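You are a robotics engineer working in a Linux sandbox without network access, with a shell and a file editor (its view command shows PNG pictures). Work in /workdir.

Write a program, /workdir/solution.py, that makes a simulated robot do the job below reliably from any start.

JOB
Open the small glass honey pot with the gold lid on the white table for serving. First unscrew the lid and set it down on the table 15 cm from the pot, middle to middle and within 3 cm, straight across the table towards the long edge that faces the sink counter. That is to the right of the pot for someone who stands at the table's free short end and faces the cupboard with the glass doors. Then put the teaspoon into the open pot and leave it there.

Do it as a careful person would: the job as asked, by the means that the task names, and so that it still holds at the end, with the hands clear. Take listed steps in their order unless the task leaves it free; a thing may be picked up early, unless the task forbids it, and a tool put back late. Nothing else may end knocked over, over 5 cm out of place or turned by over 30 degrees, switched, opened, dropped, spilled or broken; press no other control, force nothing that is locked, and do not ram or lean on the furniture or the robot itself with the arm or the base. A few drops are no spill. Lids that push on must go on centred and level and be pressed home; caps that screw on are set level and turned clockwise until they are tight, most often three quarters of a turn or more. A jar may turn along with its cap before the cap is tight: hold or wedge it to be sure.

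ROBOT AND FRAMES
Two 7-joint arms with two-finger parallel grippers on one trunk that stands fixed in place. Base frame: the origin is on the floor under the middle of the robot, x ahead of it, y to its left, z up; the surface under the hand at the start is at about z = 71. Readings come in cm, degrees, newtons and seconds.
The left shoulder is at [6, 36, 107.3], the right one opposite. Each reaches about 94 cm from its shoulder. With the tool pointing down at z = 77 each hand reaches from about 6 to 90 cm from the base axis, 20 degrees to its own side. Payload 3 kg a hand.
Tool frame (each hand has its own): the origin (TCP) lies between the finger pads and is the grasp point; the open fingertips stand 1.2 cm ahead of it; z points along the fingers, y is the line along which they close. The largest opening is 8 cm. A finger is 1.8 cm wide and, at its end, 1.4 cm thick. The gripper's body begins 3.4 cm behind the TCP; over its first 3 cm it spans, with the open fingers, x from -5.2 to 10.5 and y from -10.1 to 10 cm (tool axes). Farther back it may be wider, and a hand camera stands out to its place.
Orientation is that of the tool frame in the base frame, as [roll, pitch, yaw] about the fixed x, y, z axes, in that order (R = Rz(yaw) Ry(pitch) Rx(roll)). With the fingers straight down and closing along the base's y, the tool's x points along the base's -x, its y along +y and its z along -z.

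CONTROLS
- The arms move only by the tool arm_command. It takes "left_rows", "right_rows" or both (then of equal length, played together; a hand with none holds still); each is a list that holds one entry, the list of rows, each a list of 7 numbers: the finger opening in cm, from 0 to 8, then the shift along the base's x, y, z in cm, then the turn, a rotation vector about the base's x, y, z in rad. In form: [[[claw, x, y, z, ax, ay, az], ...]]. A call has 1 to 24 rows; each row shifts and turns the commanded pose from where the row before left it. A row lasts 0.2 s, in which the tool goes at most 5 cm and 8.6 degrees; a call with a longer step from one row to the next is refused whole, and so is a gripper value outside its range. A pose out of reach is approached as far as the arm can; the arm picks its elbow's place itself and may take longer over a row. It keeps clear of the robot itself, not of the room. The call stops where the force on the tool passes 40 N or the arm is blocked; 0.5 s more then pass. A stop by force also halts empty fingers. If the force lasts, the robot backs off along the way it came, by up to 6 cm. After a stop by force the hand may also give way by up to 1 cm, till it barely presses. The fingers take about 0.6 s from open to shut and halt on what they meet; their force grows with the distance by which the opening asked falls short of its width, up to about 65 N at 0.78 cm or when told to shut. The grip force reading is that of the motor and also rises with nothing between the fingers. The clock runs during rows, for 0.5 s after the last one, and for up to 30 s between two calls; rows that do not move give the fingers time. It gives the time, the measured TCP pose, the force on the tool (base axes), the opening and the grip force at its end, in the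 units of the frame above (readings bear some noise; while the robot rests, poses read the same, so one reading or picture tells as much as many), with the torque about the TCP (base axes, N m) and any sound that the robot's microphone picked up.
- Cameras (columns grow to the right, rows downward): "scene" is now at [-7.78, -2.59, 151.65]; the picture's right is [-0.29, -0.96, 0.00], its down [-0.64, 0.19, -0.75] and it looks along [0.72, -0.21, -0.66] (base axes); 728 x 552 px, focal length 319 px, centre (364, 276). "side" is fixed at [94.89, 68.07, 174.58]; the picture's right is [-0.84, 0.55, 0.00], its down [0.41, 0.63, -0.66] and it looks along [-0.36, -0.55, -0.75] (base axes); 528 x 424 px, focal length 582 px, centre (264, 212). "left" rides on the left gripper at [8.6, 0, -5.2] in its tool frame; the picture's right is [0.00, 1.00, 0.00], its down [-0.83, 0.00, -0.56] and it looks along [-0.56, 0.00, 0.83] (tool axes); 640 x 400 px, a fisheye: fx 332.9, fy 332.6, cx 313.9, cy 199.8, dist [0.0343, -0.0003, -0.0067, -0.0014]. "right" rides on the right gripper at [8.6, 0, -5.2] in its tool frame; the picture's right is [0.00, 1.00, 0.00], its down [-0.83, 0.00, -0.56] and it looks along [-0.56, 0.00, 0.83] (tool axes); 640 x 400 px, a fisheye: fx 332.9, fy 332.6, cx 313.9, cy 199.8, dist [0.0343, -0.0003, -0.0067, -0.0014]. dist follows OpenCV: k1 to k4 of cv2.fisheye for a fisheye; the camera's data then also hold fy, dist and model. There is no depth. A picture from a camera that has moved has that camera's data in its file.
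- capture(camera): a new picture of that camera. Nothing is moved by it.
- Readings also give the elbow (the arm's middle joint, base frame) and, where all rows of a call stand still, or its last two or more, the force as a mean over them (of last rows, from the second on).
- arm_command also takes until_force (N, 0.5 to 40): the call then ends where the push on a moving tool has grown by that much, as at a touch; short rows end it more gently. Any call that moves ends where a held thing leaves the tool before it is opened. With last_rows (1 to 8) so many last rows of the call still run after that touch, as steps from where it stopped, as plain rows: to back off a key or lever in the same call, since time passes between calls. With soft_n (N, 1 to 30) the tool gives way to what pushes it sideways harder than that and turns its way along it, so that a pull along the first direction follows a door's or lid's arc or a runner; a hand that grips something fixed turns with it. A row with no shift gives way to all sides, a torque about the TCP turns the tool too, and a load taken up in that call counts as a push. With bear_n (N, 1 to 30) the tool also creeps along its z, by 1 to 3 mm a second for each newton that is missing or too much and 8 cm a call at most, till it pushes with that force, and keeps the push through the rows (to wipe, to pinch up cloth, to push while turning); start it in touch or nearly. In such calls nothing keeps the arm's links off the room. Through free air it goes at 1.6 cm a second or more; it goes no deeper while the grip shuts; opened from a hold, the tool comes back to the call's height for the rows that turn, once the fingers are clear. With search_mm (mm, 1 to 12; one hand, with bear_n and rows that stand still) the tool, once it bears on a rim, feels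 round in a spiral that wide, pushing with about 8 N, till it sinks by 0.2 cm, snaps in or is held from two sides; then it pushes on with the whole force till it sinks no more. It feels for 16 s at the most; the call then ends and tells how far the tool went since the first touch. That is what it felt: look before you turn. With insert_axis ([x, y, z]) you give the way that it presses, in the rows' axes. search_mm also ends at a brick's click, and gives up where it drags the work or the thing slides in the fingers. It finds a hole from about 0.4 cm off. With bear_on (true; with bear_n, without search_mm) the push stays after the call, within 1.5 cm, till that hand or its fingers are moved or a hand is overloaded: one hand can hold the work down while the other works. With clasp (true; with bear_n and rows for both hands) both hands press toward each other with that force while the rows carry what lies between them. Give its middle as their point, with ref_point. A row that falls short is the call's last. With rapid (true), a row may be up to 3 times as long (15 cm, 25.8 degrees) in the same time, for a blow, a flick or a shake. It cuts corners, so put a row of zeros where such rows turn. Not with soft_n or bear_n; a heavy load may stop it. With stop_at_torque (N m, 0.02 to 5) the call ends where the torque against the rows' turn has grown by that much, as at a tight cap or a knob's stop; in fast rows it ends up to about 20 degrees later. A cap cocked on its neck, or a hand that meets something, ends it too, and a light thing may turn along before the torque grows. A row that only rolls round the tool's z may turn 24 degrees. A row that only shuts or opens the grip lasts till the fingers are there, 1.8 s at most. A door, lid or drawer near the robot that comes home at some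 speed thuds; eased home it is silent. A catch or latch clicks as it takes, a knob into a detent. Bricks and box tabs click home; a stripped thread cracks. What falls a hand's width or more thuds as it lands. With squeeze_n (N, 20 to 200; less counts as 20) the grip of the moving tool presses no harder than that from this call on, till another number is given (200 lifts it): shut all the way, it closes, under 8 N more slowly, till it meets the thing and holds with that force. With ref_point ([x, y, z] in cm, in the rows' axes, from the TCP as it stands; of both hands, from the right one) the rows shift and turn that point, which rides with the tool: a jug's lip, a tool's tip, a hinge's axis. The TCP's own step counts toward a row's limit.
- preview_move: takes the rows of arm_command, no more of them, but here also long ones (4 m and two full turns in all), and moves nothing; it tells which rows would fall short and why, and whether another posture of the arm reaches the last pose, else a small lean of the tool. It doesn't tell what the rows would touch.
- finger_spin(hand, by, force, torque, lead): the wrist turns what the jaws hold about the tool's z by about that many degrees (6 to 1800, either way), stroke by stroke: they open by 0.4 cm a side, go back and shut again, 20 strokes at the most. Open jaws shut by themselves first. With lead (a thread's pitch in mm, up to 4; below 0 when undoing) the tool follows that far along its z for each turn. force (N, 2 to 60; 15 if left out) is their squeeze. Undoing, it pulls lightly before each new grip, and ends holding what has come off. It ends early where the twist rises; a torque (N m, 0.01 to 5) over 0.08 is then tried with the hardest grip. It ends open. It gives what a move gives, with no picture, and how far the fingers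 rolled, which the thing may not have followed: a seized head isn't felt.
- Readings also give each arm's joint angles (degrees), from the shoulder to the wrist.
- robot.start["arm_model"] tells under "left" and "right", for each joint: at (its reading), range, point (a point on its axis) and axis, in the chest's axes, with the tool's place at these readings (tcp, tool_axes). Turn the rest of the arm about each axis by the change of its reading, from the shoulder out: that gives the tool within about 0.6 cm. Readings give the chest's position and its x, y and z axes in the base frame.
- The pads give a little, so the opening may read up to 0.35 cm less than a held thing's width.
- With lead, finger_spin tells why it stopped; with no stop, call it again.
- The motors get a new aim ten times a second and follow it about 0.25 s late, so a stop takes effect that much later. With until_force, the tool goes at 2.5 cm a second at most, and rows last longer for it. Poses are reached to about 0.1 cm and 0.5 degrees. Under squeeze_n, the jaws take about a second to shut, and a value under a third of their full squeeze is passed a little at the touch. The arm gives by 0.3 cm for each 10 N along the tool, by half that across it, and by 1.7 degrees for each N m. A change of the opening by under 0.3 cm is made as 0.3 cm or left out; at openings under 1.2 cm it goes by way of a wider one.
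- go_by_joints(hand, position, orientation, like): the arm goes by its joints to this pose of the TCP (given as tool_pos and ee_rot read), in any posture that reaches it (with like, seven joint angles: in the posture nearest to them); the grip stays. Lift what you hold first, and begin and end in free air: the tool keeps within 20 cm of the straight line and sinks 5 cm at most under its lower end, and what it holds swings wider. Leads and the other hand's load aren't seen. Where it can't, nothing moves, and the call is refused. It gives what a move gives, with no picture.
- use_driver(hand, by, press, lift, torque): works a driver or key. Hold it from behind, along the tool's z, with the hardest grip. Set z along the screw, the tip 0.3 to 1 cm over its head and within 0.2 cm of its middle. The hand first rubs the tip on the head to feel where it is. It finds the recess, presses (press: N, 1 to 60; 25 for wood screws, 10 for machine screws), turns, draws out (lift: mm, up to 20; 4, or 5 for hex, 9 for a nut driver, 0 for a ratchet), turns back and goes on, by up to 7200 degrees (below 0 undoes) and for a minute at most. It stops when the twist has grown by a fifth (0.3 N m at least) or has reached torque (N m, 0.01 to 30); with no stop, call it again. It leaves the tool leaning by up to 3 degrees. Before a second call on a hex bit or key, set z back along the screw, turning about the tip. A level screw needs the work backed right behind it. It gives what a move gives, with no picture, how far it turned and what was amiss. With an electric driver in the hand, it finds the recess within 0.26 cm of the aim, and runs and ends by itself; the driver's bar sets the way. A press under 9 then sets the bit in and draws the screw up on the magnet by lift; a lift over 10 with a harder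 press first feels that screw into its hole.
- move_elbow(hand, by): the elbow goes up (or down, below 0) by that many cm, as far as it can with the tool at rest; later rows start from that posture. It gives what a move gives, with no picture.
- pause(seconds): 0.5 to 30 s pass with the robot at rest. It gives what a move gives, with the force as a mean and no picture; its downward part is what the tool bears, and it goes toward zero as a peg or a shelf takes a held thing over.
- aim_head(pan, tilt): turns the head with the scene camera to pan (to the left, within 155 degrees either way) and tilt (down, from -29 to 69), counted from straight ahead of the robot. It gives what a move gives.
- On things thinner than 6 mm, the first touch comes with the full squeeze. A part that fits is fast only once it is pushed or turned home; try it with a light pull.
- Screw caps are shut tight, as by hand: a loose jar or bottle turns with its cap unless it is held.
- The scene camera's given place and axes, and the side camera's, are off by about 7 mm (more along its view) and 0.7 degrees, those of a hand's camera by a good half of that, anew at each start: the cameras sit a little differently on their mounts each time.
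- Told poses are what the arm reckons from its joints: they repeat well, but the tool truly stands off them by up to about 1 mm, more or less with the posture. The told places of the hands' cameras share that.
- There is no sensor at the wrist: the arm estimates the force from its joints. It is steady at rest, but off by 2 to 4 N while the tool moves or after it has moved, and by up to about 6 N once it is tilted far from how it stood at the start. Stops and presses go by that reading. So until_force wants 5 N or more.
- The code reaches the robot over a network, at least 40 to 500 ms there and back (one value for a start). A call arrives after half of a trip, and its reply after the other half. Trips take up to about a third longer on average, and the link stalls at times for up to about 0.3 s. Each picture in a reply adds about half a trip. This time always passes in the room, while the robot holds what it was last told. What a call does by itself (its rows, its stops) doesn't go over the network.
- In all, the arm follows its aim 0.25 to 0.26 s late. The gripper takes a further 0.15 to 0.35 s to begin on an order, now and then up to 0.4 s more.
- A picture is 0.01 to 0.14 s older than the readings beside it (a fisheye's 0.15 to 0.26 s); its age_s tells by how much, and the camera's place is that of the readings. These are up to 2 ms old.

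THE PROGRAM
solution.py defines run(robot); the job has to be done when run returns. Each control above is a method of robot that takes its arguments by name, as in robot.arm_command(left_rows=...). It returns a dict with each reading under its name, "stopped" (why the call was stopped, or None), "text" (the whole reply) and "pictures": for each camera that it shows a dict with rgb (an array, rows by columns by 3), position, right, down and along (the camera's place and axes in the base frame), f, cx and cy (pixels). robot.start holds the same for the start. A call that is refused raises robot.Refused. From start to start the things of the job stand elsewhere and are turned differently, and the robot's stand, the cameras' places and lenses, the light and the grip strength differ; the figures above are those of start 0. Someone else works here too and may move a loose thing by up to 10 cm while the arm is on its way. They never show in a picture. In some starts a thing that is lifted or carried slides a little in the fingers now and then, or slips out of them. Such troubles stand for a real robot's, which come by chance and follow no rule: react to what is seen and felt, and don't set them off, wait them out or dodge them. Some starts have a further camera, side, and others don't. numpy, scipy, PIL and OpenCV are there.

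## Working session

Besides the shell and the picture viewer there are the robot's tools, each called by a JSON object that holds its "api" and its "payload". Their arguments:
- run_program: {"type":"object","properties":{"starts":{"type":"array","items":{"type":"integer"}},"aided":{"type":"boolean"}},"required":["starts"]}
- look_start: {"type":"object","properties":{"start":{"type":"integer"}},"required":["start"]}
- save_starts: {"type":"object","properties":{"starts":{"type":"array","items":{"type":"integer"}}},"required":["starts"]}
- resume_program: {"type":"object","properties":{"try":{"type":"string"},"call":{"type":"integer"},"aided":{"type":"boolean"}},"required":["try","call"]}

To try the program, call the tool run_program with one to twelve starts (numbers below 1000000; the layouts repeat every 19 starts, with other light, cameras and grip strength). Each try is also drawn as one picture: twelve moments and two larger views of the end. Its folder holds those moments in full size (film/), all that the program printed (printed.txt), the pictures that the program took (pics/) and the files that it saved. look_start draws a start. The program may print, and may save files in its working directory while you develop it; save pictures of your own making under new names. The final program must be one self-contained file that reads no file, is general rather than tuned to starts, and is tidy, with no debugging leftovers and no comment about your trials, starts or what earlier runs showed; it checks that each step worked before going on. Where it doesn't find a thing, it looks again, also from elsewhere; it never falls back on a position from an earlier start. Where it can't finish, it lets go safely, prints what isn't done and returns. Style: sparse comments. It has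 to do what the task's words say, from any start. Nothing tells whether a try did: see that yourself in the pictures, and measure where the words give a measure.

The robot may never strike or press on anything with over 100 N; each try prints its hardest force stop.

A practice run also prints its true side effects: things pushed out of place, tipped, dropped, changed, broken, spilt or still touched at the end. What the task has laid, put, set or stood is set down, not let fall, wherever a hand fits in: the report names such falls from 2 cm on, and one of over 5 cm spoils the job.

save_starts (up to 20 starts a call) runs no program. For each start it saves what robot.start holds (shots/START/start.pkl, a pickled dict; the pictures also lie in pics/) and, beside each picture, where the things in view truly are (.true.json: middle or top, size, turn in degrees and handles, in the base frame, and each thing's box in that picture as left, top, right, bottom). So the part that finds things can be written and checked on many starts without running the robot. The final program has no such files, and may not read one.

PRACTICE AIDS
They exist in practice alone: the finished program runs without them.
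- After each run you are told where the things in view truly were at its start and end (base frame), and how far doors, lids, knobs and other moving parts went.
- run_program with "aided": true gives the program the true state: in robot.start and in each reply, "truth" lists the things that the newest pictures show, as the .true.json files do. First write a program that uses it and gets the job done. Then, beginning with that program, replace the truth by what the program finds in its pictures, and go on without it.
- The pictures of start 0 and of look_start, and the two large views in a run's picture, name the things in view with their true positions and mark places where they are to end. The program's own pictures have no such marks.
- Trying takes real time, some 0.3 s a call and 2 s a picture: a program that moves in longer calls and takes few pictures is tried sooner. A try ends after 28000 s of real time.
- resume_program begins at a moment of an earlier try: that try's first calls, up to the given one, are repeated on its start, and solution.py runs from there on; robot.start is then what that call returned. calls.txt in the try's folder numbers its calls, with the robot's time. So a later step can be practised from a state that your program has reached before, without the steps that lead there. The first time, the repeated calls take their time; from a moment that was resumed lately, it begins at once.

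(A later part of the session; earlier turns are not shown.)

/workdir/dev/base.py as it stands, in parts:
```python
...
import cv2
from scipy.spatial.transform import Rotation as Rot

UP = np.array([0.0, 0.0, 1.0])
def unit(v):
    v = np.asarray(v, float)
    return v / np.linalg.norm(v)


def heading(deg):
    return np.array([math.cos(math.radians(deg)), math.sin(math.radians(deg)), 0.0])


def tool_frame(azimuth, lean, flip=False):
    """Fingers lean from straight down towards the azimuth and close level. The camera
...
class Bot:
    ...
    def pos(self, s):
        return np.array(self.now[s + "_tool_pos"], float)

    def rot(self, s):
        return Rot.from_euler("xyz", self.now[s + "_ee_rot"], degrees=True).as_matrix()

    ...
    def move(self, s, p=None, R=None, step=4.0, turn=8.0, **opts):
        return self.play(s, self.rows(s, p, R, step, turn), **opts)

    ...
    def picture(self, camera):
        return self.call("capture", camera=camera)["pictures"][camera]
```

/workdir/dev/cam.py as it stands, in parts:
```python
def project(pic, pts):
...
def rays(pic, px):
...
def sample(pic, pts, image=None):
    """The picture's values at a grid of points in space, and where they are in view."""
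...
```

View /workdir/view/m.png

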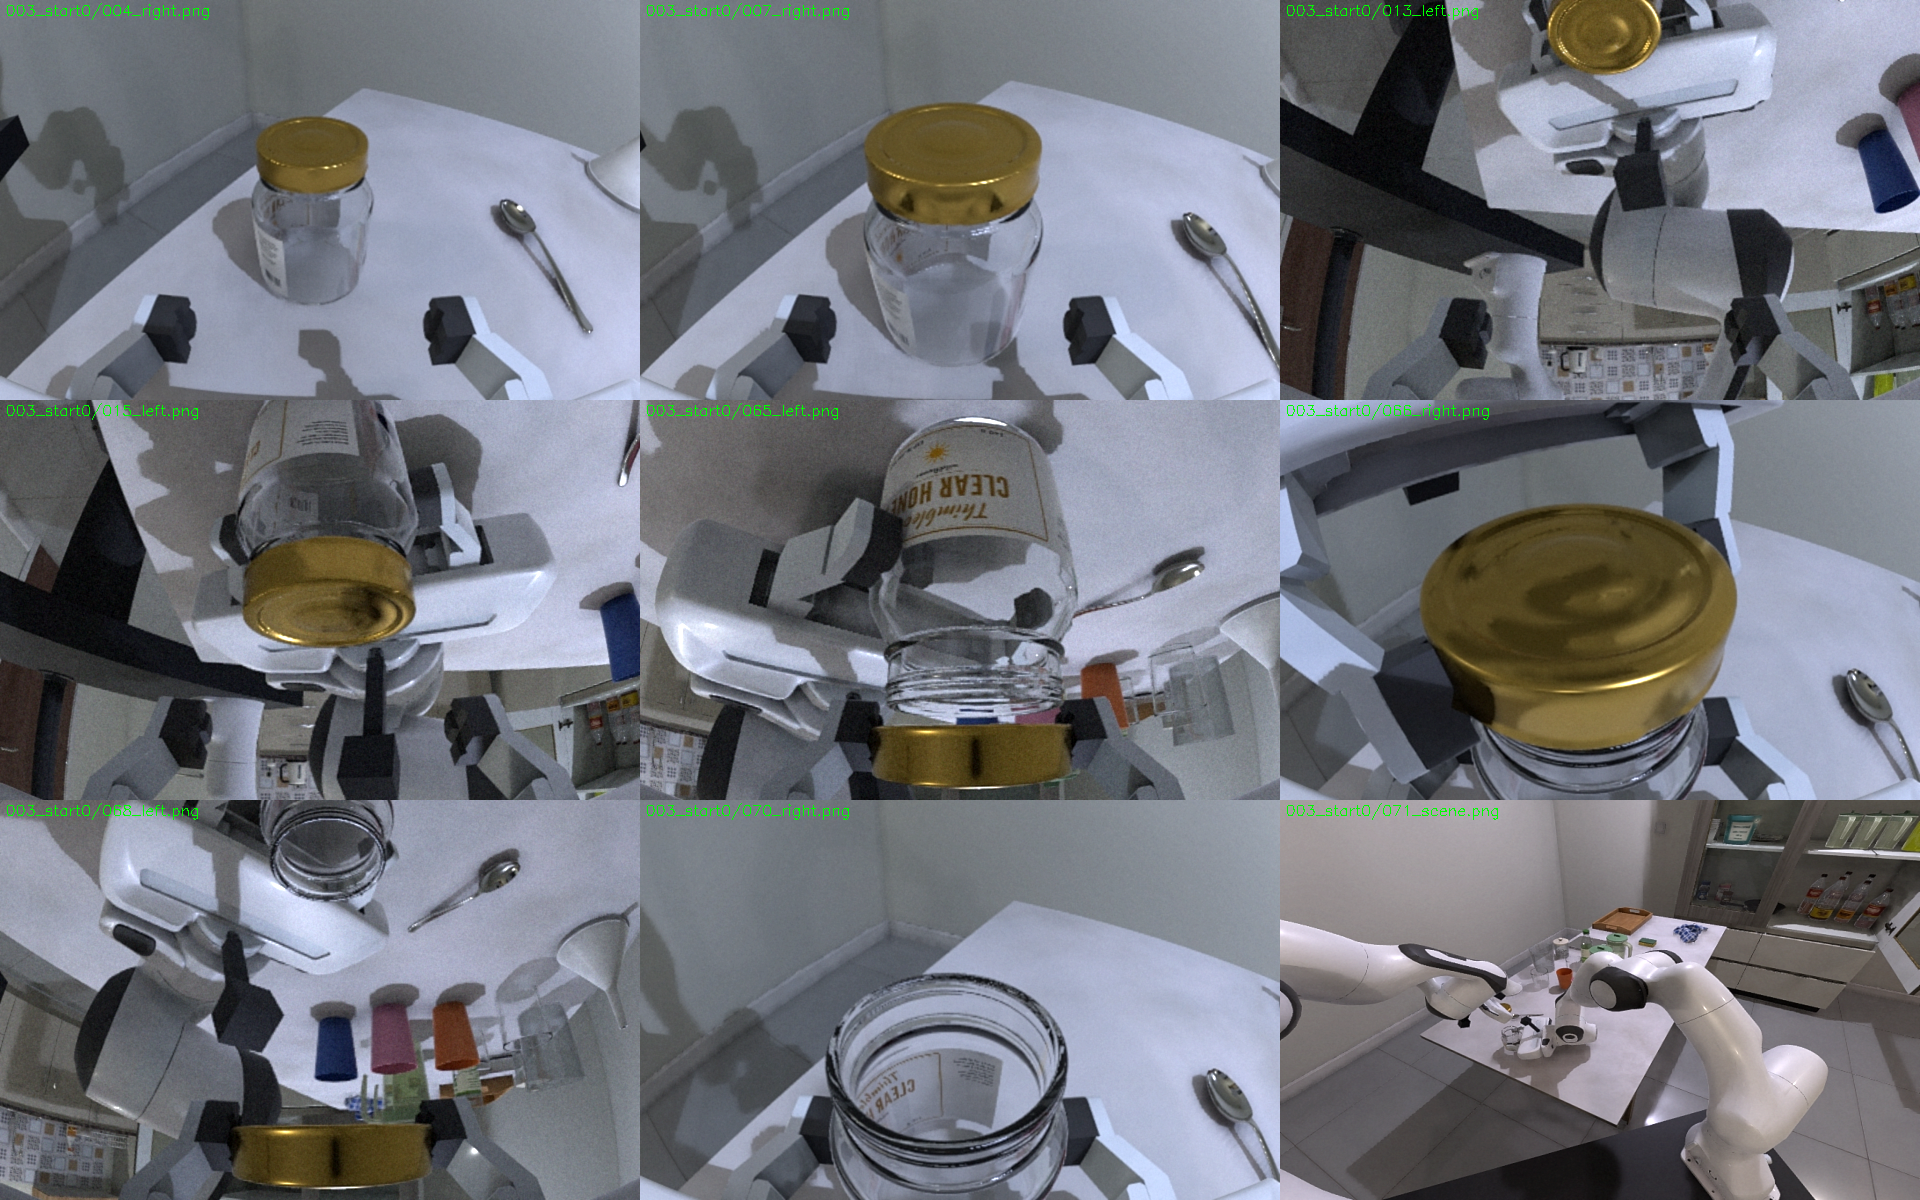

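View /workdir/runs/003_start0/film.png

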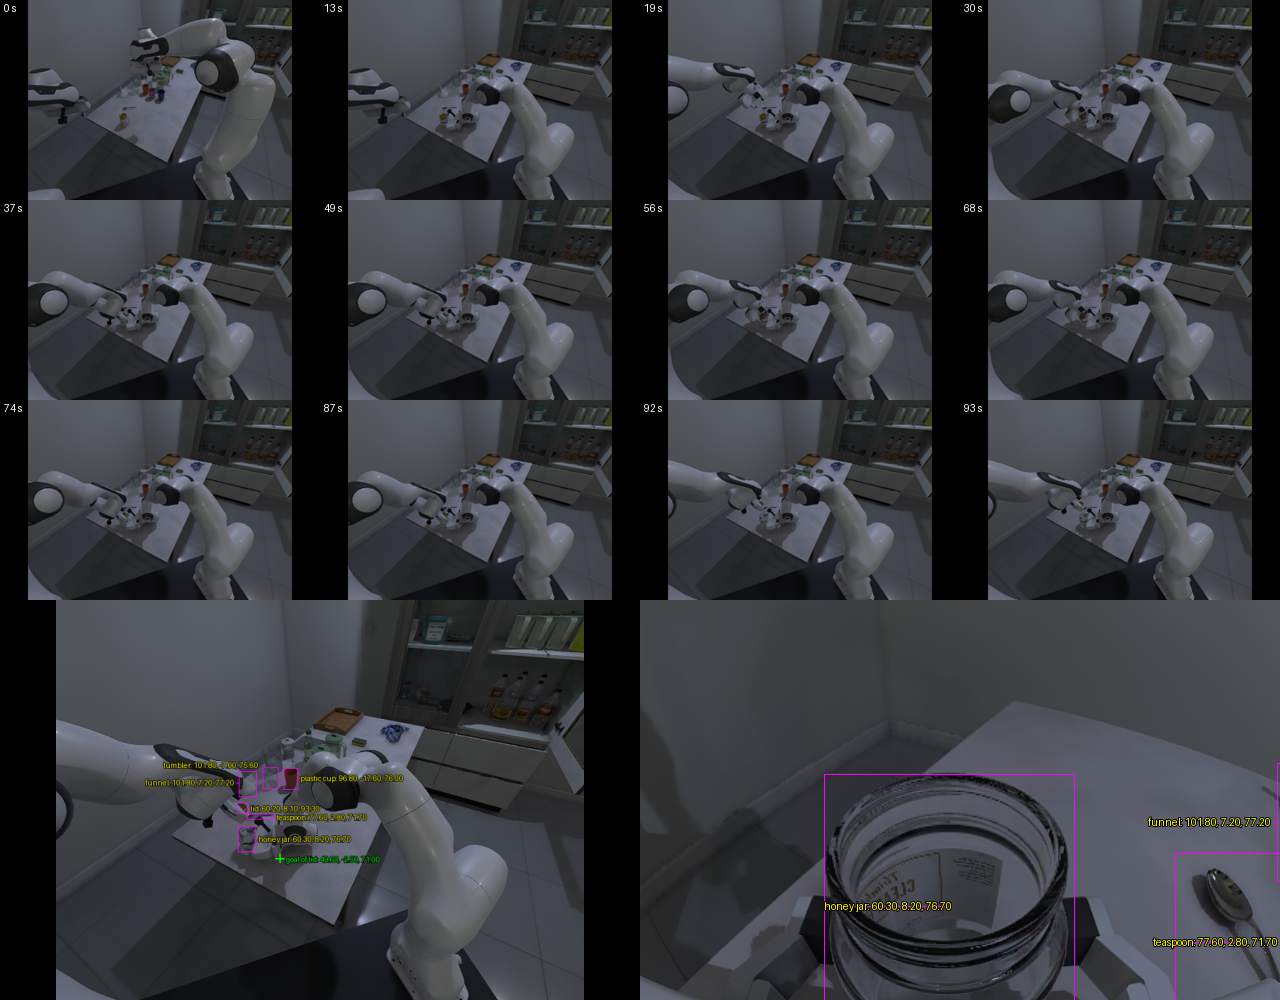

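```bash
cd /workdir/dev && cat > exp3.py <<'E'
import pickle

def run(robot):
    b = Bot(robot)
    out = {"start": robot.start}
    def both(pl, Rl, pr, Rr):
        b.move("right", pr, Rr); b.move("left", pl, Rl)
    b.move("left", [48, 25, 112])
    both([50, 15, 112], tool_frame(0, 0), [50, -15, 112], tool_frame(0, 0))
    for h in ("left", "right", "scene"):
        out["a" + h] = b.picture(h); out["truth" + h] = b.now["truth"]
    out["now_a"] = {k: v for k, v in b.now.items() if k != "pictures"}
    sp = [t for k in ("truthleft", "truthright") for t in out[k] if t["name"] == "teaspoon"][0]
    jar = [t for k in ("truthleft", "truthright") for t in out[k] if t["name"] == "lid"][0]
    for tag, t, dist in (("sp", sp, 24), ("lid", jar, 20)):
        c = np.array(t["centre"])
        s = "left" if c[1] > 0 else "right"
        o = "right" if s == "left" else "left"
        sg = 1 if s == "left" else -1
        b.move(o, [45, -sg * 35, 108], tool_frame(0, 0))
        d = c[:2] - [6, 36 * sg]
        az = math.degrees(math.atan2(d[1], d[0]))
        back = max(6, np.linalg.norm(d) - 64)
        tilt = math.degrees(math.atan2(back, dist))
        R = tool_frame(az, max(-20, tilt - 25))
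        cam = c - heading(az) * back + UP * dist
        b.move(s, cam - R @ [8.6, 0, -5.1], R)
        out[tag] = (s, b.picture(s), b.pos(s), b.rot(s))
        b.move(s, [50, sg * 20, 108], tool_frame(0, 0))
    out["spoon"], out["jar"] = sp, jar
    pickle.dump(out, open("data.pkl", "wb"))
E
cat base.py cam.py exp3.py > ../solution.py
```

```text
(no output)
```

{"api": "run_program", "payload": {"starts": [19,20,21,22,23,24,25,26,27,28], "aided": true}}

```text
start 19: the program ran to its end; ended at 16 s after 14 calls; force stops 0; side effects: none; picture: runs/004_start19/film.png
truly, at the start (base frame, cm): honey jar middle [60.2, 8.1, 75.8], turned -135.0 degrees; lid middle [60.2, 8.1, 80.2], turned -135.0 degrees; work table top [119.2, -39.2, 71.0], turned -135.0 degrees; teaspoon middle [77.6, 2.8, 71.7], turned 83.0 degrees; honey jar top [60.2, 8.1, 71.4], turned -135.0 degrees; plastic cup middle [82.0, -31.0, 76.0], turned -135.0 degrees; plastic cup middle [87.6, -22.5, 76.0], turned -95.0 degrees; jug lid middle [101.1, -36.0, 88.2], turned -35.0 degrees; plastic cup middle [96.8, -17.6, 76.0], turned -55.0 degrees
truly, at the end (base frame, cm): honey jar middle [60.2, 8.1, 75.8], turned -135.0 degrees; lid middle [60.2, 8.1, 80.2], turned -135.0 degrees; work table top [119.2, -39.2, 71.0], turned -135.0 degrees; teaspoon middle [77.6, 2.8, 71.7], turned 83.0 degrees; honey jar top [60.2, 8.1, 71.4], turned -135.0 degrees

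start 20: the program ran to its end; ended at 17 s after 14 calls; force stops 0; side effects: none; picture: runs/004_start20/film.png
truly, at the start (base frame, cm): honey jar middle [69.0, 0.4, 75.8], turned -135.0 degrees; lid middle [69.0, 0.4, 80.2], turned -135.0 degrees; teaspoon middle [83.4, 13.3, 71.7], turned 81.0 degrees; honey jar top [69.0, 0.4, 71.4], turned -135.0 degrees
truly, at the end (base frame, cm): honey jar middle [69.0, 0.4, 75.8], turned -135.0 degrees; lid middle [69.0, 0.4, 80.2], turned -135.0 degrees; work table top [126.2, -46.3, 71.0], turned -135.0 degrees; teaspoon middle [83.4, 13.3, 71.7], turned 81.0 degrees; honey jar top [69.0, 0.4, 71.4], turned -135.0 degrees

start 21: the program ran to its end; ended at 20 s after 14 calls; force stops 0; side effects: none; picture: runs/004_start21/film.png
truly, at the start (base frame, cm): honey jar middle [52.8, 4.0, 75.8], turned -135.0 degrees; lid middle [52.8, 4.0, 80.2], turned -135.0 degrees; work table top [119.1, -46.3, 71.0], turned -135.0 degrees; teaspoon middle [82.0, -3.7, 71.7], turned -124.0 degrees; honey jar top [52.8, 4.0, 71.4], turned -135.0 degrees; plastic cup middle [80.6, -36.8, 76.0], turned -135.0 degrees; plastic cup middle [86.3, -28.3, 76.0], turned -95.0 degrees
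truly, at the end (base frame, cm): honey jar middle [52.8, 4.0, 75.8], turned -135.0 degrees; lid middle [52.8, 4.0, 80.2], turned -135.0 degrees; work table top [119.1, -46.3, 71.0], turned -135.0 degrees; teaspoon middle [82.0, -3.7, 71.7], turned -124.0 degrees; honey jar top [52.8, 4.0, 71.4], turned -135.0 degrees

start 22: the program ran to its end; ended at 18 s after 14 calls; force stops 0; side effects: none; picture: runs/004_start22/film.png
truly, at the start (base frame, cm): honey jar middle [81.2, 11.8, 75.8], turned -135.0 degrees; lid middle [81.2, 11.8, 80.2], turned -135.0 degrees; teaspoon middle [91.0, 26.8, 71.7], turned -47.0 degrees; honey jar top [81.2, 11.8, 71.4], turned -135.0 degrees; plastic cup middle [80.8, -29.8, 76.0], turned -135.0 degrees; plastic cup middle [86.4, -21.3, 76.0], turned -95.0 degrees
truly, at the end (base frame, cm): honey jar middle [81.2, 11.8, 75.8], turned -135.0 degrees; lid middle [81.2, 11.8, 80.2], turned -135.0 degrees; work table top [122.7, -42.8, 71.0], turned -135.0 degrees; teaspoon middle [91.0, 26.8, 71.7], turned -47.0 degrees; honey jar top [81.2, 11.8, 71.4], turned -135.0 degrees

start 23: the program ran to its end; ended at 20 s after 14 calls; force stops 0; side effects: none; picture: runs/004_start23/film.png
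truly, at the start (base frame, cm): honey jar middle [70.6, -9.4, 75.8], turned -135.0 degrees; lid middle [70.6, -9.4, 80.2], turned -135.0 degrees; work table top [119.2, -46.3, 71.0], turned -135.0 degrees; teaspoon middle [69.1, 10.1, 71.7], turned 106.0 degrees; honey jar top [70.6, -9.4, 71.4], turned -135.0 degrees
truly, at the end (base frame, cm): honey jar middle [70.6, -9.4, 75.8], turned -135.0 degrees; lid middle [70.6, -9.4, 80.2], turned -135.0 degrees; work table top [119.2, -46.3, 71.0], turned -135.0 degrees; teaspoon middle [69.1, 10.1, 71.7], turned 106.0 degrees; honey jar top [70.6, -9.4, 71.4], turned -135.0 degrees

start 24: the program ran to its end; ended at 16 s after 14 calls; force stops 0; side effects: none; picture: runs/004_start24/film.png
truly, at the start (base frame, cm): honey jar middle [85.8, 0.1, 75.8], turned -135.0 degrees; lid middle [85.8, 0.1, 80.2], turned -135.0 degrees; teaspoon middle [56.3, 9.2, 71.7], turned 48.0 degrees; honey jar top [85.8, 0.1, 71.4], turned -135.0 degrees
truly, at the end (base frame, cm): honey jar middle [85.8, 0.1, 75.8], turned -135.0 degrees; lid middle [85.8, 0.1, 80.2], turned -135.0 degrees; work table top [119.2, -39.2, 71.0], turned -135.0 degrees; teaspoon middle [56.3, 9.2, 71.7], turned 48.0 degrees; honey jar top [85.8, 0.1, 71.4], turned -135.0 degrees

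start 25: the program ran to its end; ended at 21 s after 14 calls; force stops 0; side effects: none; picture: runs/004_start25/film.png
truly, at the start (base frame, cm): honey jar middle [73.7, 18.3, 75.8], turned -135.0 degrees; lid middle [73.7, 18.3, 80.2], turned -135.0 degrees; teaspoon middle [73.4, -5.1, 71.7], turned -26.0 degrees; honey jar top [73.7, 18.3, 71.4], turned -135.0 degrees
truly, at the end (base frame, cm): honey jar middle [73.7, 18.3, 75.8], turned -135.0 degrees; lid middle [73.7, 18.3, 80.2], turned -135.0 degrees; work table top [126.2, -39.2, 71.0], turned -135.0 degrees; teaspoon middle [73.4, -5.1, 71.7], turned -26.0 degrees; honey jar top [73.7, 18.3, 71.4], turned -135.0 degrees

start 26: the program ran to its end; ended at 24 s after 14 calls; force stops 0; side effects: none; picture: runs/004_start26/film.png
truly, at the start (base frame, cm): honey jar middle [73.1, -15.7, 75.8], turned -135.0 degrees; lid middle [73.1, -15.7, 80.2], turned -135.0 degrees; work table top [119.1, -46.3, 71.0], turned -135.0 degrees; teaspoon middle [75.7, 9.5, 71.7], turned -128.0 degrees; honey jar top [73.1, -15.7, 71.4], turned -135.0 degrees
truly, at the end (base frame, cm): honey jar middle [73.1, -15.7, 75.8], turned -135.0 degrees; lid middle [73.1, -15.7, 80.2], turned -135.0 degrees; teaspoon middle [75.7, 9.5, 71.7], turned -128.0 degrees; honey jar top [73.1, -15.7, 71.4], turned -135.0 degrees

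start 27: the program ran to its end; ended at 19 s after 14 calls; force stops 0; side effects: none; picture: runs/004_start27/film.png
truly, at the start (base frame, cm): honey jar middle [78.7, -2.3, 75.8], turned -135.0 degrees; lid middle [78.7, -2.3, 80.2], turned -135.0 degrees; work table top [122.7, -42.8, 71.0], turned -135.0 degrees; teaspoon middle [79.0, 24.8, 71.7], turned -16.0 degrees; honey jar top [78.7, -2.3, 71.4], turned -135.0 degrees
truly, at the end (base frame, cm): honey jar middle [78.7, -2.3, 75.8], turned -135.0 degrees; lid middle [78.7, -2.3, 80.2], turned -135.0 degrees; work table top [122.7, -42.8, 71.0], turned -135.0 degrees; teaspoon middle [79.0, 24.8, 71.7], turned -16.0 degrees; honey jar top [78.7, -2.3, 71.4], turned -135.0 degrees

start 28: the program ran to its end; ended at 21 s after 14 calls; force stops 0; side effects: none; picture: runs/004_start28/film.png
truly, at the start (base frame, cm): honey jar middle [74.3, -11.8, 75.8], turned -135.0 degrees; lid middle [74.3, -11.8, 80.2], turned -135.0 degrees; work table top [122.7, -49.8, 71.0], turned -135.0 degrees; teaspoon middle [82.5, 11.4, 71.7], turned -28.0 degrees; honey jar top [74.3, -11.8, 71.4], turned -135.0 degrees; plastic cup middle [80.8, -37.0, 76.0], turned -135.0 degrees
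truly, at the end (base frame, cm): honey jar middle [74.3, -11.8, 75.8], turned -135.0 degrees; lid middle [74.3, -11.8, 80.2], turned -135.0 degrees; work table top [122.7, -49.8, 71.0], turned -135.0 degrees; teaspoon middle [82.5, 11.4, 71.7], turned -28.0 degrees; honey jar top [74.3, -11.8, 71.4], turned -135.0 degrees
```

{"api": "run_program", "payload": {"starts": [29,30,31,32,33,34,35,36,37], "aided": true}}

```text
start 29: the program ran to its end; ended at 22 s after 14 calls; force stops 0; side effects: none; picture: runs/005_start29/film.png
truly, at the start (base frame, cm): honey jar middle [85.5, 5.7, 75.8], turned -135.0 degrees; lid middle [85.5, 5.7, 80.2], turned -135.0 degrees; work table top [126.2, -46.3, 71.0], turned -135.0 degrees; teaspoon middle [89.4, -6.4, 71.7], turned 172.0 degrees; honey jar top [85.5, 5.7, 71.4], turned -135.0 degrees
truly, at the end (base frame, cm): honey jar middle [85.5, 5.7, 75.8], turned -135.0 degrees; lid middle [85.5, 5.7, 80.2], turned -135.0 degrees; work table top [126.2, -46.3, 71.0], turned -135.0 degrees; teaspoon middle [89.4, -6.4, 71.7], turned 172.0 degrees; honey jar top [85.5, 5.7, 71.4], turned -135.0 degrees

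start 30: the program ran to its end; ended at 21 s after 14 calls; force stops 0; side effects: none; picture: runs/005_start30/film.png
truly, at the start (base frame, cm): honey jar middle [74.8, -5.4, 75.8], turned -135.0 degrees; lid middle [74.8, -5.4, 80.2], turned -135.0 degrees; work table top [126.2, -39.2, 71.0], turned -135.0 degrees; teaspoon middle [82.6, 31.0, 71.7], turned 70.0 degrees; honey jar top [74.8, -5.4, 71.4], turned -135.0 degrees
truly, at the end (base frame, cm): honey jar middle [74.8, -5.4, 75.8], turned -135.0 degrees; lid middle [74.8, -5.4, 80.2], turned -135.0 degrees; teaspoon middle [82.6, 31.0, 71.7], turned 70.0 degrees; honey jar top [74.8, -5.4, 71.4], turned -135.0 degrees

start 31: the program ran to its end; ended at 19 s after 14 calls; force stops 0; side effects: none; picture: runs/005_start31/film.png
truly, at the start (base frame, cm): honey jar middle [74.9, 24.1, 75.8], turned -135.0 degrees; lid middle [74.9, 24.1, 80.2], turned -135.0 degrees; work table top [122.7, -42.8, 71.0], turned -135.0 degrees; teaspoon middle [87.7, 18.8, 71.7], turned -58.0 degrees; honey jar top [74.9, 24.1, 71.4], turned -135.0 degrees
truly, at the end (base frame, cm): honey jar middle [74.9, 24.1, 75.8], turned -135.0 degrees; lid middle [74.9, 24.1, 80.2], turned -135.0 degrees; work table top [122.7, -42.8, 71.0], turned -135.0 degrees; teaspoon middle [87.7, 18.8, 71.7], turned -58.0 degrees; honey jar top [74.9, 24.1, 71.4], turned -135.0 degrees

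start 32: the program ran to its end; ended at 17 s after 14 calls; force stops 0; side effects: none; picture: runs/005_start32/film.png
truly, at the start (base frame, cm): honey jar middle [75.0, 7.6, 75.8], turned -135.0 degrees; lid middle [75.0, 7.6, 80.2], turned -135.0 degrees; work table top [122.7, -42.8, 71.0], turned -135.0 degrees; teaspoon middle [85.7, 26.0, 71.7], turned -108.0 degrees; honey jar top [75.0, 7.6, 71.4], turned -135.0 degrees; plastic cup middle [81.5, -30.5, 76.0], turned -135.0 degrees; plastic cup middle [87.1, -22.0, 76.0], turned -95.0 degrees; jug lid middle [100.6, -35.5, 88.2], turned -35.0 degrees
truly, at the end (base frame, cm): honey jar middle [75.0, 7.6, 75.8], turned -135.0 degrees; lid middle [75.0, 7.6, 80.2], turned -135.0 degrees; work table top [122.7, -42.8, 71.0], turned -135.0 degrees; teaspoon middle [85.7, 26.0, 71.7], turned -108.0 degrees; honey jar top [75.0, 7.6, 71.4], turned -135.0 degrees

start 33: the program ran to its end; ended at 19 s after 14 calls; force stops 0; side effects: none; picture: runs/005_start33/film.png
truly, at the start (base frame, cm): honey jar middle [72.1, -3.7, 75.8], turned -135.0 degrees; lid middle [72.1, -3.7, 80.2], turned -135.0 degrees; teaspoon middle [82.7, 1.6, 71.7], turned 125.0 degrees; honey jar top [72.1, -3.7, 71.4], turned -135.0 degrees
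truly, at the end (base frame, cm): honey jar middle [72.1, -3.7, 75.8], turned -135.0 degrees; lid middle [72.1, -3.7, 80.2], turned -135.0 degrees; teaspoon middle [82.7, 1.6, 71.7], turned 125.0 degrees; honey jar top [72.1, -3.7, 71.4], turned -135.0 degrees

start 34: the program ran to its end; ended at 16 s after 14 calls; force stops 0; side effects: none; picture: runs/005_start34/film.png
truly, at the start (base frame, cm): honey jar middle [70.6, -0.2, 75.8], turned -135.0 degrees; lid middle [70.6, -0.2, 80.2], turned -135.0 degrees; teaspoon middle [92.4, -17.3, 71.7], turned 19.0 degrees; honey jar top [70.6, -0.2, 71.4], turned -135.0 degrees
truly, at the end (base frame, cm): honey jar middle [70.6, -0.2, 75.8], turned -135.0 degrees; lid middle [70.6, -0.2, 80.2], turned -135.0 degrees; teaspoon middle [92.4, -17.3, 71.7], turned 19.0 degrees; honey jar top [70.6, -0.2, 71.4], turned -135.0 degrees

start 35: the program ran to its end; ended at 22 s after 14 calls; force stops 0; side effects: none; picture: runs/005_start35/film.png
truly, at the start (base frame, cm): honey jar middle [90.4, 16.4, 75.8], turned -135.0 degrees; lid middle [90.4, 16.4, 80.2], turned -135.0 degrees; teaspoon middle [70.4, 11.4, 71.7], turned 76.0 degrees; honey jar top [90.4, 16.4, 71.4], turned -135.0 degrees
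truly, at the end (base frame, cm): honey jar middle [90.4, 16.4, 75.8], turned -135.0 degrees; lid middle [90.4, 16.4, 80.2], turned -135.0 degrees; work table top [122.7, -42.8, 71.0], turned -135.0 degrees; teaspoon middle [70.4, 11.4, 71.7], turned 76.0 degrees; honey jar top [90.4, 16.4, 71.4], turned -135.0 degrees

start 36: the program ran to its end; ended at 17 s after 14 calls; force stops 0; side effects: none; picture: runs/005_start36/film.png
truly, at the start (base frame, cm): honey jar middle [64.9, 1.7, 75.8], turned -90.0 degrees; lid middle [64.9, 1.7, 80.2], turned -90.0 degrees; teaspoon middle [76.7, 4.1, 71.7], turned 77.0 degrees; honey jar top [64.9, 1.7, 71.4], turned -90.0 degrees
truly, at the end (base frame, cm): honey jar middle [64.9, 1.7, 75.8], turned -90.0 degrees; lid middle [64.9, 1.7, 80.2], turned -90.0 degrees; teaspoon middle [76.7, 4.1, 71.7], turned 77.0 degrees; honey jar top [64.9, 1.7, 71.4], turned -90.0 degrees

start 37: the program ran to its end; ended at 16 s after 14 calls; force stops 0; side effects: none; picture: runs/005_start37/film.png
truly, at the start (base frame, cm): honey jar middle [62.1, -1.4, 75.8], turned -90.0 degrees; lid middle [62.1, -1.4, 80.2], turned -90.0 degrees; work table top [127.0, -13.5, 71.0], turned -90.0 degrees; teaspoon middle [57.4, 12.7, 71.7], turned -12.0 degrees; honey jar top [62.1, -1.4, 71.4], turned -90.0 degrees; funnel middle [77.7, 7.0, 77.2], turned 0.0 degrees
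truly, at the end (base frame, cm): honey jar middle [62.1, -1.4, 75.8], turned -90.0 degrees; lid middle [62.1, -1.4, 80.2], turned -90.0 degrees; work table top [127.0, -13.5, 71.0], turned -90.0 degrees; teaspoon middle [57.4, 12.7, 71.7], turned -12.0 degrees
```

```bash
cd /workdir/dev; ls ../runs/004_start19; cat > data.py <<'E'
import pickle, glob
def load():
    D={}
    for f in glob.glob('../runs/00[45]_start*/**/data.pkl',recursive=True):
        D[int(f.split('start')[1].split('/')[0])]=pickle.load(open(f,'rb'))
    return dict(sorted(D.items()))
def tile(ims,cols,out='../view/m.png'):
    import numpy as np, cv2
    ims=list(ims)
    while len(ims)%cols: ims.append(np.zeros_like(ims[0]))
    cv2.imwrite(out,np.vstack([np.hstack(ims[i:i+cols]) for i in range(0,len(ims),cols)]))
def u8(im):
    import numpy as np
    return np.clip(im*(230/np.percentile(im,99)),0,255).astype(np.uint8)[...,::-1].copy()
E
cat > t1.py <<'E'
exec(open('base.py').read()); exec(open('cam.py').read())
from data import *
D=load(); print(list(D))
xx,yy=np.meshgrid(np.arange(150,20,-0.4),np.arange(70,-70,-0.4),indexing='ij')
pts=np.stack([xx,yy,0*xx+71],-1)
ims=[]
for s in (19,22,31,34,36,37):
    for h in ('aleft','aright'):
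        im,seen=sample(D[s][h],pts); im=u8(im*seen[...,None]); cv2.putText(im,str(s),(5,20),0,.7,(0,255,0)); ims.append(im)
tile(ims,4)
E
python3 t1.py
```

```text
calls.txt
data.pkl
film
film.png
pics
printed.txt
solution.py
[19, 20, 21, 22, 23, 24, 25, 26, 27, 28, 29, 30, 31, 32, 33, 34, 35, 36, 37]
```

View /workdir/view/m.png

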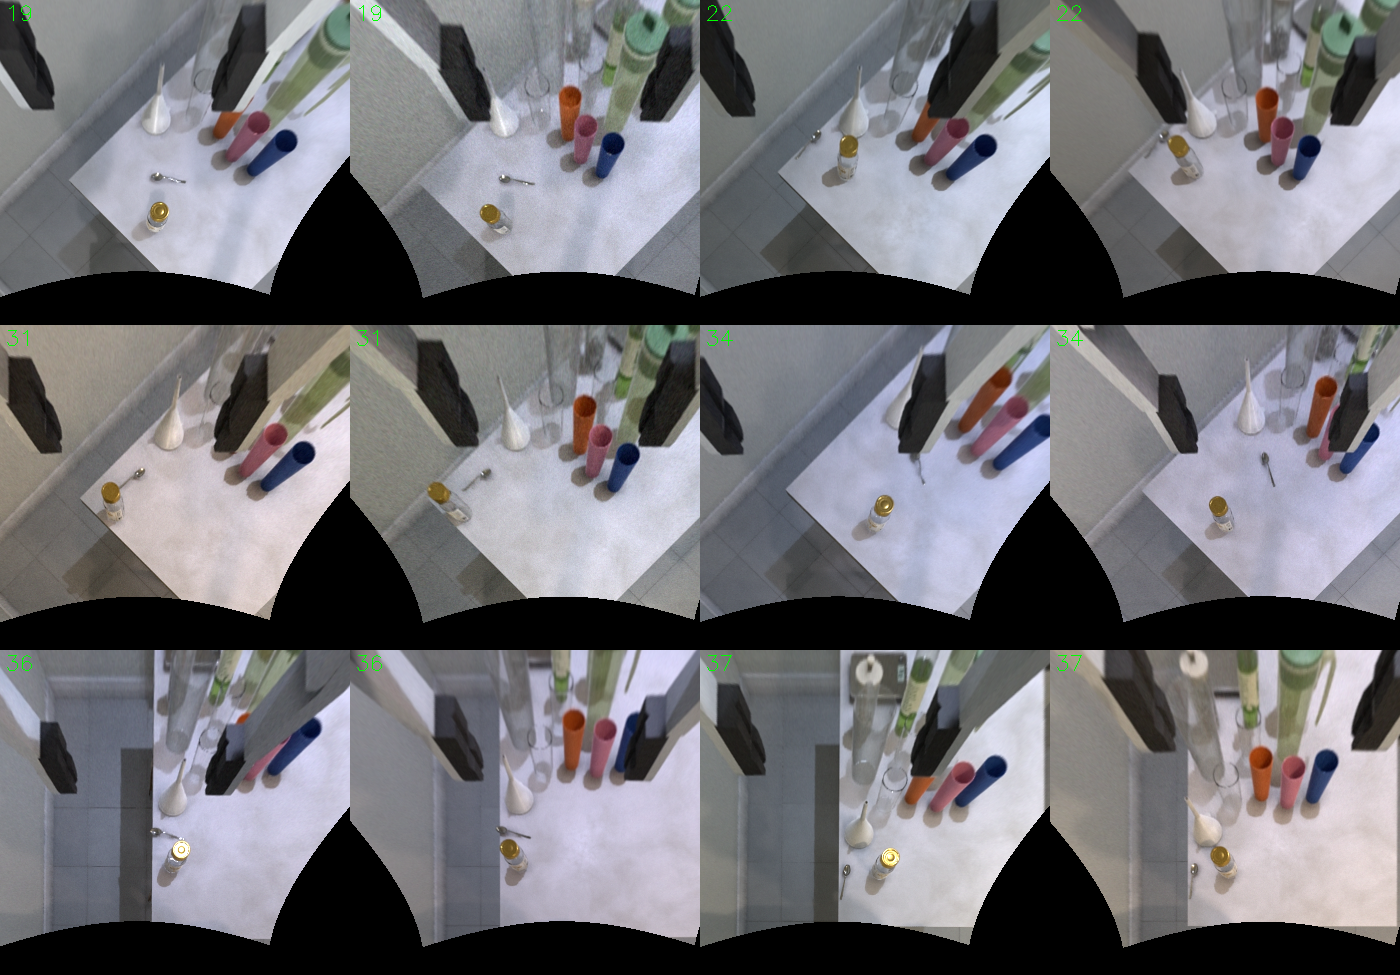

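```bash
cd /workdir/dev && cat > see1.py <<'E'


TABLE = 71.0
POT_R, POT_H, POT_FLOOR = 3.5, 9.6, 0.4
LID_R, LID_H, LID_TOP = 2.98, 1.4, 9.9
PAD_Y, PAD_Z = 4.93, 1.1


def blur(image, sigma):
    return cv2.GaussianBlur(image, (0, 0), sigma)


def disc(radius):
    return cv2.getStructuringElement(cv2.MORPH_ELLIPSE, (2 * int(radius) + 1,) * 2)


def peak(values, i):
    a, b, c = values[i - 1:i + 2]
    return i + float(np.clip(0.5 * (a - c) / min(a - 2 * b + c, -1e-9), -1, 1))


def shifted(pic, origin, axes, error):
    """The picture with its camera moved by a mounting error given in the tool's axes."""
    turn = axes @ Rot.from_rotvec(error[3:]).as_matrix() @ axes.T
    moved = {k: turn @ np.asarray(pic[k], float) for k in ("right", "down", "along")}
    return {**pic, **moved, "position": pic["position"] + axes @ error[:3]}


def mount_error(shots):
    """How a hand's camera sits, from the outer tip corners of the open black pads.
    shots: (picture, TCP, tool axes), with different backgrounds."""
    cell = 0.025
    ys, zs = np.arange(-7.5, 7.5, cell), np.arange(3.6, -2.2, -cell)
    plane = np.stack(np.broadcast_arrays(0.9, ys[None], zs[:, None]), -1)
    views = [sample(pic, p + plane @ R.T)[0].max(2) / np.percentile(pic["rgb"], 90) for pic, p, R in shots]
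    light = np.log(blur(np.mean(views, 0), 1.5) + 0.08)
    corners = []
    for sign in (-1, 1):
        img = light if sign > 0 else light[:, ::-1].copy()
        box = lambda w, h, dx, dy: np.roll(cv2.blur(img, (w, h)), (-dy, -dx), (0, 1))
        top = box(25, 5, -14, -4) - box(25, 5, -14, 4)
        edge = box(5, 45, 4, 25) - box(5, 45, -4, 25)
        score = np.minimum(top, edge) + 0.3 * (top + edge) - 0.3 * box(25, 45, -14, 25)
        score[:, np.abs(ys - PAD_Y) > 1.3] = -9
        score[np.abs(zs - PAD_Z) > 1.7] = -9
        r, c = np.unravel_index(score.argmax(), score.shape)
        if min(top[r, c], edge[r, c]) < 0.2:
            return None
        flat = np.exp(img)
        down = -np.gradient(flat[r - 8:r + 9, c - 26:c - 4].mean(1))
        out = np.gradient(flat[r + 6:r + 45, c - 8:c + 9].mean(0))
        r, c = r - 8 + peak(down, 3 + down[3:-3].argmax()), c - 8 + peak(out, 3 + out[3:-3].argmax())
        y = ys[0] + c * cell
        corners.append([0.9, y if sign > 0 else -y - cell, zs[0] - r * cell])
    pic, p, R = shots[-1]
    seen = project(pic, p + np.array(corners) @ R.T)
    true = p + np.array([[0.9, -PAD_Y, PAD_Z], [0.9, PAD_Y, PAD_Z]]) @ R.T
    spread = np.array([0.25] * 3 + [0.005] * 3)
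    fit = least_squares(lambda e: np.r_[(project(shifted(pic, p, R, e * spread), true) - seen).ravel() / 0.4, e], np.zeros(6))
    mount_error.last = corners, fit.cost
    return fit.x * spread if fit.cost < 25 else None


def balanced(pic):
    """Colours as parts of the white table's."""
    rgb = blur(pic["rgb"].astype(np.float32), 0.7)
    flat = rgb[::4, ::4].reshape(-1, 3)
    light = flat.sum(1)
    bright = flat[(light >= np.percentile(light, 80)) & (light <= np.percentile(light, 97))]
    return rgb / np.median(bright, 0)


def gold(pic):
    r, g, b = np.moveaxis(balanced(pic), 2, 0)
    yellow = (g - b) / (g + 0.1)
    return (yellow > 0.3) & (g > 0.58 * r) & (g < 1.0 * r), yellow


def lid_outline(centre):
    t = np.linspace(0, 2 * np.pi, 72, endpoint=False)
    ring = np.stack([np.cos(t), np.sin(t), 0 * t], 1)
    return centre + np.concatenate([ring * LID_R - UP * LID_H / 2, ring * LID_R + UP * (LID_H / 2 - 0.1),
                                    ring * (LID_R - 0.12) + UP * LID_H / 2])


def lids(pic):
    """Gold patches with the outline of a level lid: (middle, misfit in cm, size in pixels, refit at a given height)."""
    mask, _ = gold(pic)
    mask = cv2.morphologyEx(mask.astype(np.uint8), cv2.MORPH_CLOSE, disc(2))
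    found = []
    angles = np.linspace(0, 2 * np.pi, 32, endpoint=False)
    ways = np.stack([np.cos(angles), np.sin(angles)])
    for contour in cv2.findContours(mask, cv2.RETR_EXTERNAL, cv2.CHAIN_APPROX_NONE)[0]:
        px = contour[:, 0].astype(float)
        if cv2.contourArea(contour) < 60 or px.min() < 1 or (px.max(0) > np.array(mask.shape[::-1]) - 2).any():
            continue
        body = np.zeros_like(mask)
        cv2.drawContours(body, [contour], -1, 1, -1)
        size = math.sqrt(cv2.contourArea(cv2.convexHull(contour)))
        if size > 40:
            body = cv2.morphologyEx(body, cv2.MORPH_OPEN, disc(2))
        px = np.argwhere(body > cv2.erode(body, disc(1)))[:, ::-1]
        if len(px) < 10:
            continue
        d = rays(pic, px)
        ahead = unit(d.mean(0))
        across = unit(np.cross(ahead, pic["down"]))
        basis = np.stack([across, np.cross(ahead, across)], 1)
        extent = lambda d: ((d @ basis / (d @ ahead)[:, None]) @ ways).max(0)
        seen = extent(d) + 0.2 / pic["f"]
        far = LID_R / (seen[:16] + seen[16:]).max() * 2

        def fit(z=None, seen=seen, extent=extent, far=far, ahead=ahead):
            place = lambda v: v if z is None else np.append(v, z)
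            start = pic["position"] + ahead * far
            res = least_squares(lambda v: (extent(lid_outline(place(v)) - pic["position"]) - seen) * far,
                                start if z is None else start[:2], loss="soft_l1", f_scale=0.05)
            return place(res.x), float(np.abs(res.fun).mean())

        found.append((*fit(), size, fit))
    return found
E
sed -i 's/^from scipy.spatial.transform import Rotation as Rot/from scipy.optimize import least_squares\nfrom scipy.spatial.transform import Rotation as Rot/' base.py
cat > t2.py <<'E'
for f in ('base','cam','see1'): exec(open(f+'.py').read())
from data import *
np.set_printoptions(precision=2,suppress=True,linewidth=200)
D=load()
def pose(n,h): return np.array(n[h+'_tool_pos']), Rot.from_euler('xyz',n[h+'_ee_rot'],degrees=True).as_matrix()
C=[];E=[];E2=[]
for s,d in D.items():
    err={}
    for h in ('left','right'):
        shots=[(d['start']['pictures'][h],*pose(d['start'],h)),(d['a'+h],*pose(d['now_a'],h))]
        err[h]=mount_error(shots)
        if err[h] is None: print(s,h,'FAIL'); err[h]=np.zeros(6); continue
        c,cost=mount_error.last; C.append([(c[1][1]-c[0][1])/2,(c[0][2]+c[1][2])/2,cost])
    true=np.array(d['jar']['centre'])
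    out=[]
    for h,pic,p,R in (d['lid'],('left',d['aleft'],*pose(d['now_a'],'left')),('right',d['aright'],*pose(d['now_a'],'right'))):
        pc=shifted(pic,p,R,err[h])
        L=[l for l in lids(pc) if np.linalg.norm(l[0]-true)<8]
        if not L: out.append('none'); continue
        l=min(L,key=lambda l:l[1]); c,m=l[3](80.2)
        out.append(f'{l[0]-true} {l[1]:.2f} {(c-true)[:2]} {m:.2f}')
        if pic is d['lid'][1]: E.append(R.T@(l[0]-true)); E2.append(R.T@(c-true))
    print(s,' | '.join(out))
print(np.mean(C,0),np.std(C,0),np.max(C,0)); print(np.mean(E,0),np.std(E,0),np.mean(E2,0),np.std(E2,0))
E
python3 t2.py
```

```text
19 [ 0.32 -0.19 -1.36] 0.02 [ 0.07 -0.08] 0.20 | [ 1.48 -0.78 -3.18] 0.03 [-0.01 -0.23] 0.25 | [ 1.29  2.29 -3.43] 0.03 [-0.32  0.3 ] 0.26
20 [ 0.42 -0.25 -1.33] 0.04 [ 0.06 -0.02] 0.19 | [ 2.35 -1.28 -3.32] 0.03 [ 0.07 -0.1 ] 0.25 | [ 2.16  0.98 -3.62] 0.03 [-0.35 -0.37] 0.27
21 [ 0.23 -0.17 -1.28] 0.02 [ 0.03 -0.04] 0.19 | [ 0.83 -0.87 -3.13] 0.04 [-0.01 -0.08] 0.25 | [ 0.57  1.38 -2.77] 0.04 [-0.21  0.04] 0.21
22 [ 0.96 -0.22 -1.43] 0.03 [0.15 0.04] 0.21 | [ 4.08 -0.23 -3.88] 0.06 [0.15 0.1 ] 0.29 | [ 5.13  3.39 -4.86] 0.05 [0.17 0.06] 0.33
23 [ 0.39  0.12 -1.42] 0.02 [0.14 0.05] 0.20 | [ 2.82 -2.62 -4.13] 0.03 [-0.14 -0.13] 0.30 | [ 2.46  0.58 -3.64] 0.03 [-0.14  0.16] 0.27
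24 [ 1.7  -0.95 -2.06] 0.04 [-0.17 -0.02] 0.26 | none | [ 4.37  1.46 -3.66] 0.04 [0.12 0.07] 0.26
25 [ 0.23 -0.23 -1.39] 0.02 [-0.   -0.15] 0.21 | [ 2.77 -0.13 -3.81] 0.04 [-0.29 -0.4 ] 0.29 | [ 2.69  3.   -3.12] 0.04 [0.11 0.32] 0.22
26 [ 0.52  0.05 -1.56] 0.03 [ 0.22 -0.02] 0.22 | [ 4.03 -3.59 -4.48] 0.03 [ 0.48 -0.19] 0.31 | [ 3.55 -0.16 -4.11] 0.03 [ 0.28 -0.07] 0.30
27 [ 0.93  0.35 -1.3 ] 0.04 [ 0.1  -0.01] 0.18 | [ 3.69 -1.81 -3.49] 0.04 [ 0.31 -0.24] 0.25 | [ 3.57  1.05 -3.96] 0.04 [-0.14 -0.16] 0.29
28 [ 0.6   0.2  -1.85] 0.03 [0.15 0.03] 0.25 | [ 3.07 -3.16 -3.74] 0.06 [ 0.   -0.53] 0.26 | [ 3.64  0.44 -4.88] 0.03 [-0.2   0.05] 0.35
29 [ 1.12 -0.34 -1.39] 0.04 [-0.03  0.14] 0.18 | [ 4.25 -0.72 -4.17] 0.05 [-0.26  0.25] 0.29 | [ 4.97  1.9  -3.94] 0.04 [ 0.48 -0.13] 0.27
30 [ 0.69  0.17 -1.48] 0.03 [ 0.08 -0.09] 0.22 | [ 3.74 -2.48 -4.72] 0.04 [-0.13 -0.1 ] 0.34 | [ 4.06  0.97 -4.68] 0.03 [ 0.15 -0.07] 0.34
31 [ 0.27 -0.18 -1.38] 0.02 [ 0.04 -0.14] 0.20 | [ 2.74  0.29 -3.15] 0.03 [ 0.09 -0.38] 0.23 | [ 2.95  3.46 -3.53] 0.05 [-0.07 -0.13] 0.25
32 [ 0.72 -0.47 -0.99] 0.03 [ 0.29 -0.28] 0.14 | [ 3.27 -0.79 -3.67] 0.05 [ 0.2  -0.12] 0.27 | [ 3.04  2.24 -3.54] 0.05 [-0.03  0.26] 0.25
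33 [ 0.5  0.4 -1.5] 0.03 [-0.05  0.16] 0.21 | [ 2.4  -1.88 -3.15] 0.05 [-0.05 -0.32] 0.23 | [ 2.85  1.17 -3.77] 0.04 [-0.06  0.19] 0.28
34 [ 0.51  0.24 -1.32] 0.02 [ 0.02 -0.01] 0.18 | [ 2.82 -1.68 -3.7 ] 0.03 [ 0.16 -0.31] 0.28 | [ 2.51  1.27 -3.91] 0.03 [-0.33 -0.09] 0.28
35 [ 1.19 -0.37 -1.49] 0.03 [-0.2  -0.04] 0.18 | [ 4.26 -0.09 -3.97] 0.06 [-0.53 -0.23] 0.28 | none
36 [ 0.34 -0.28 -1.23] 0.02 [ 0.12 -0.16] 0.17 | [ 2.2  -1.82 -3.81] 0.04 [ 0.04 -0.57] 0.28 | [ 2.42  1.71 -4.02] 0.04 [0.11 0.03] 0.30
37 [ 0.35 -0.01 -1.34] 0.02 [ 0.12 -0.11] 0.20 | [ 1.73 -1.98 -3.98] 0.06 [-0.29 -0.34] 0.32 | [ 1.96  1.06 -3.74] 0.05 [ 0.03 -0.18] 0.29
[5.   1.05 3.78] [0.23 0.41 3.79] [ 5.58  1.97 18.42]
[-0.61 -0.06  1.49] [0.11 0.09 0.35] [-0.07 -0.04 -0.01] [0.12 0.09 0.02]
```

```bash
cd /workdir/dev && cat > t3.py <<'E'
for f in ('base','cam','see1'): exec(open(f+'.py').read())
from data import *
D=load()
def pose(n,h): return np.array(n[h+'_tool_pos']), Rot.from_euler('xyz',n[h+'_ee_rot'],degrees=True).as_matrix()
ims=[];ims2=[]
for s in (19,22,24,28,32,36):
    d=D[s]; h,pic,p,R=d['lid']
    e=mount_error([(d['start']['pictures'][h],*pose(d['start'],h)),(d['a'+h],*pose(d['now_a'],h))])
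    pc=shifted(pic,p,R,e); true=np.array(d['jar']['centre'])
    c=project(pc,true).astype(int); x0,y0=c[0]-75,max(0,c[1]-75)
    im=cv2.resize(u8(pic['rgb'].astype(float))[y0:y0+150,x0:x0+150],None,fx=2,fy=2,interpolation=cv2.INTER_CUBIC)
    for q in project(pc,lid_outline(true))[::2]: cv2.circle(im,tuple(((q-[x0,y0]+.25)*2).astype(int)),0,(0,0,255),1)
    ims.append(im)
    m=gold(pic)[0][y0:y0+150,x0:x0+150].astype(np.uint8)*255
    ims2.append(cv2.cvtColor(cv2.resize(m,None,fx=2,fy=2),cv2.COLOR_GRAY2BGR))
tile(ims+ims2,6)
E
python3 t3.py
```

```text
(no output)
```

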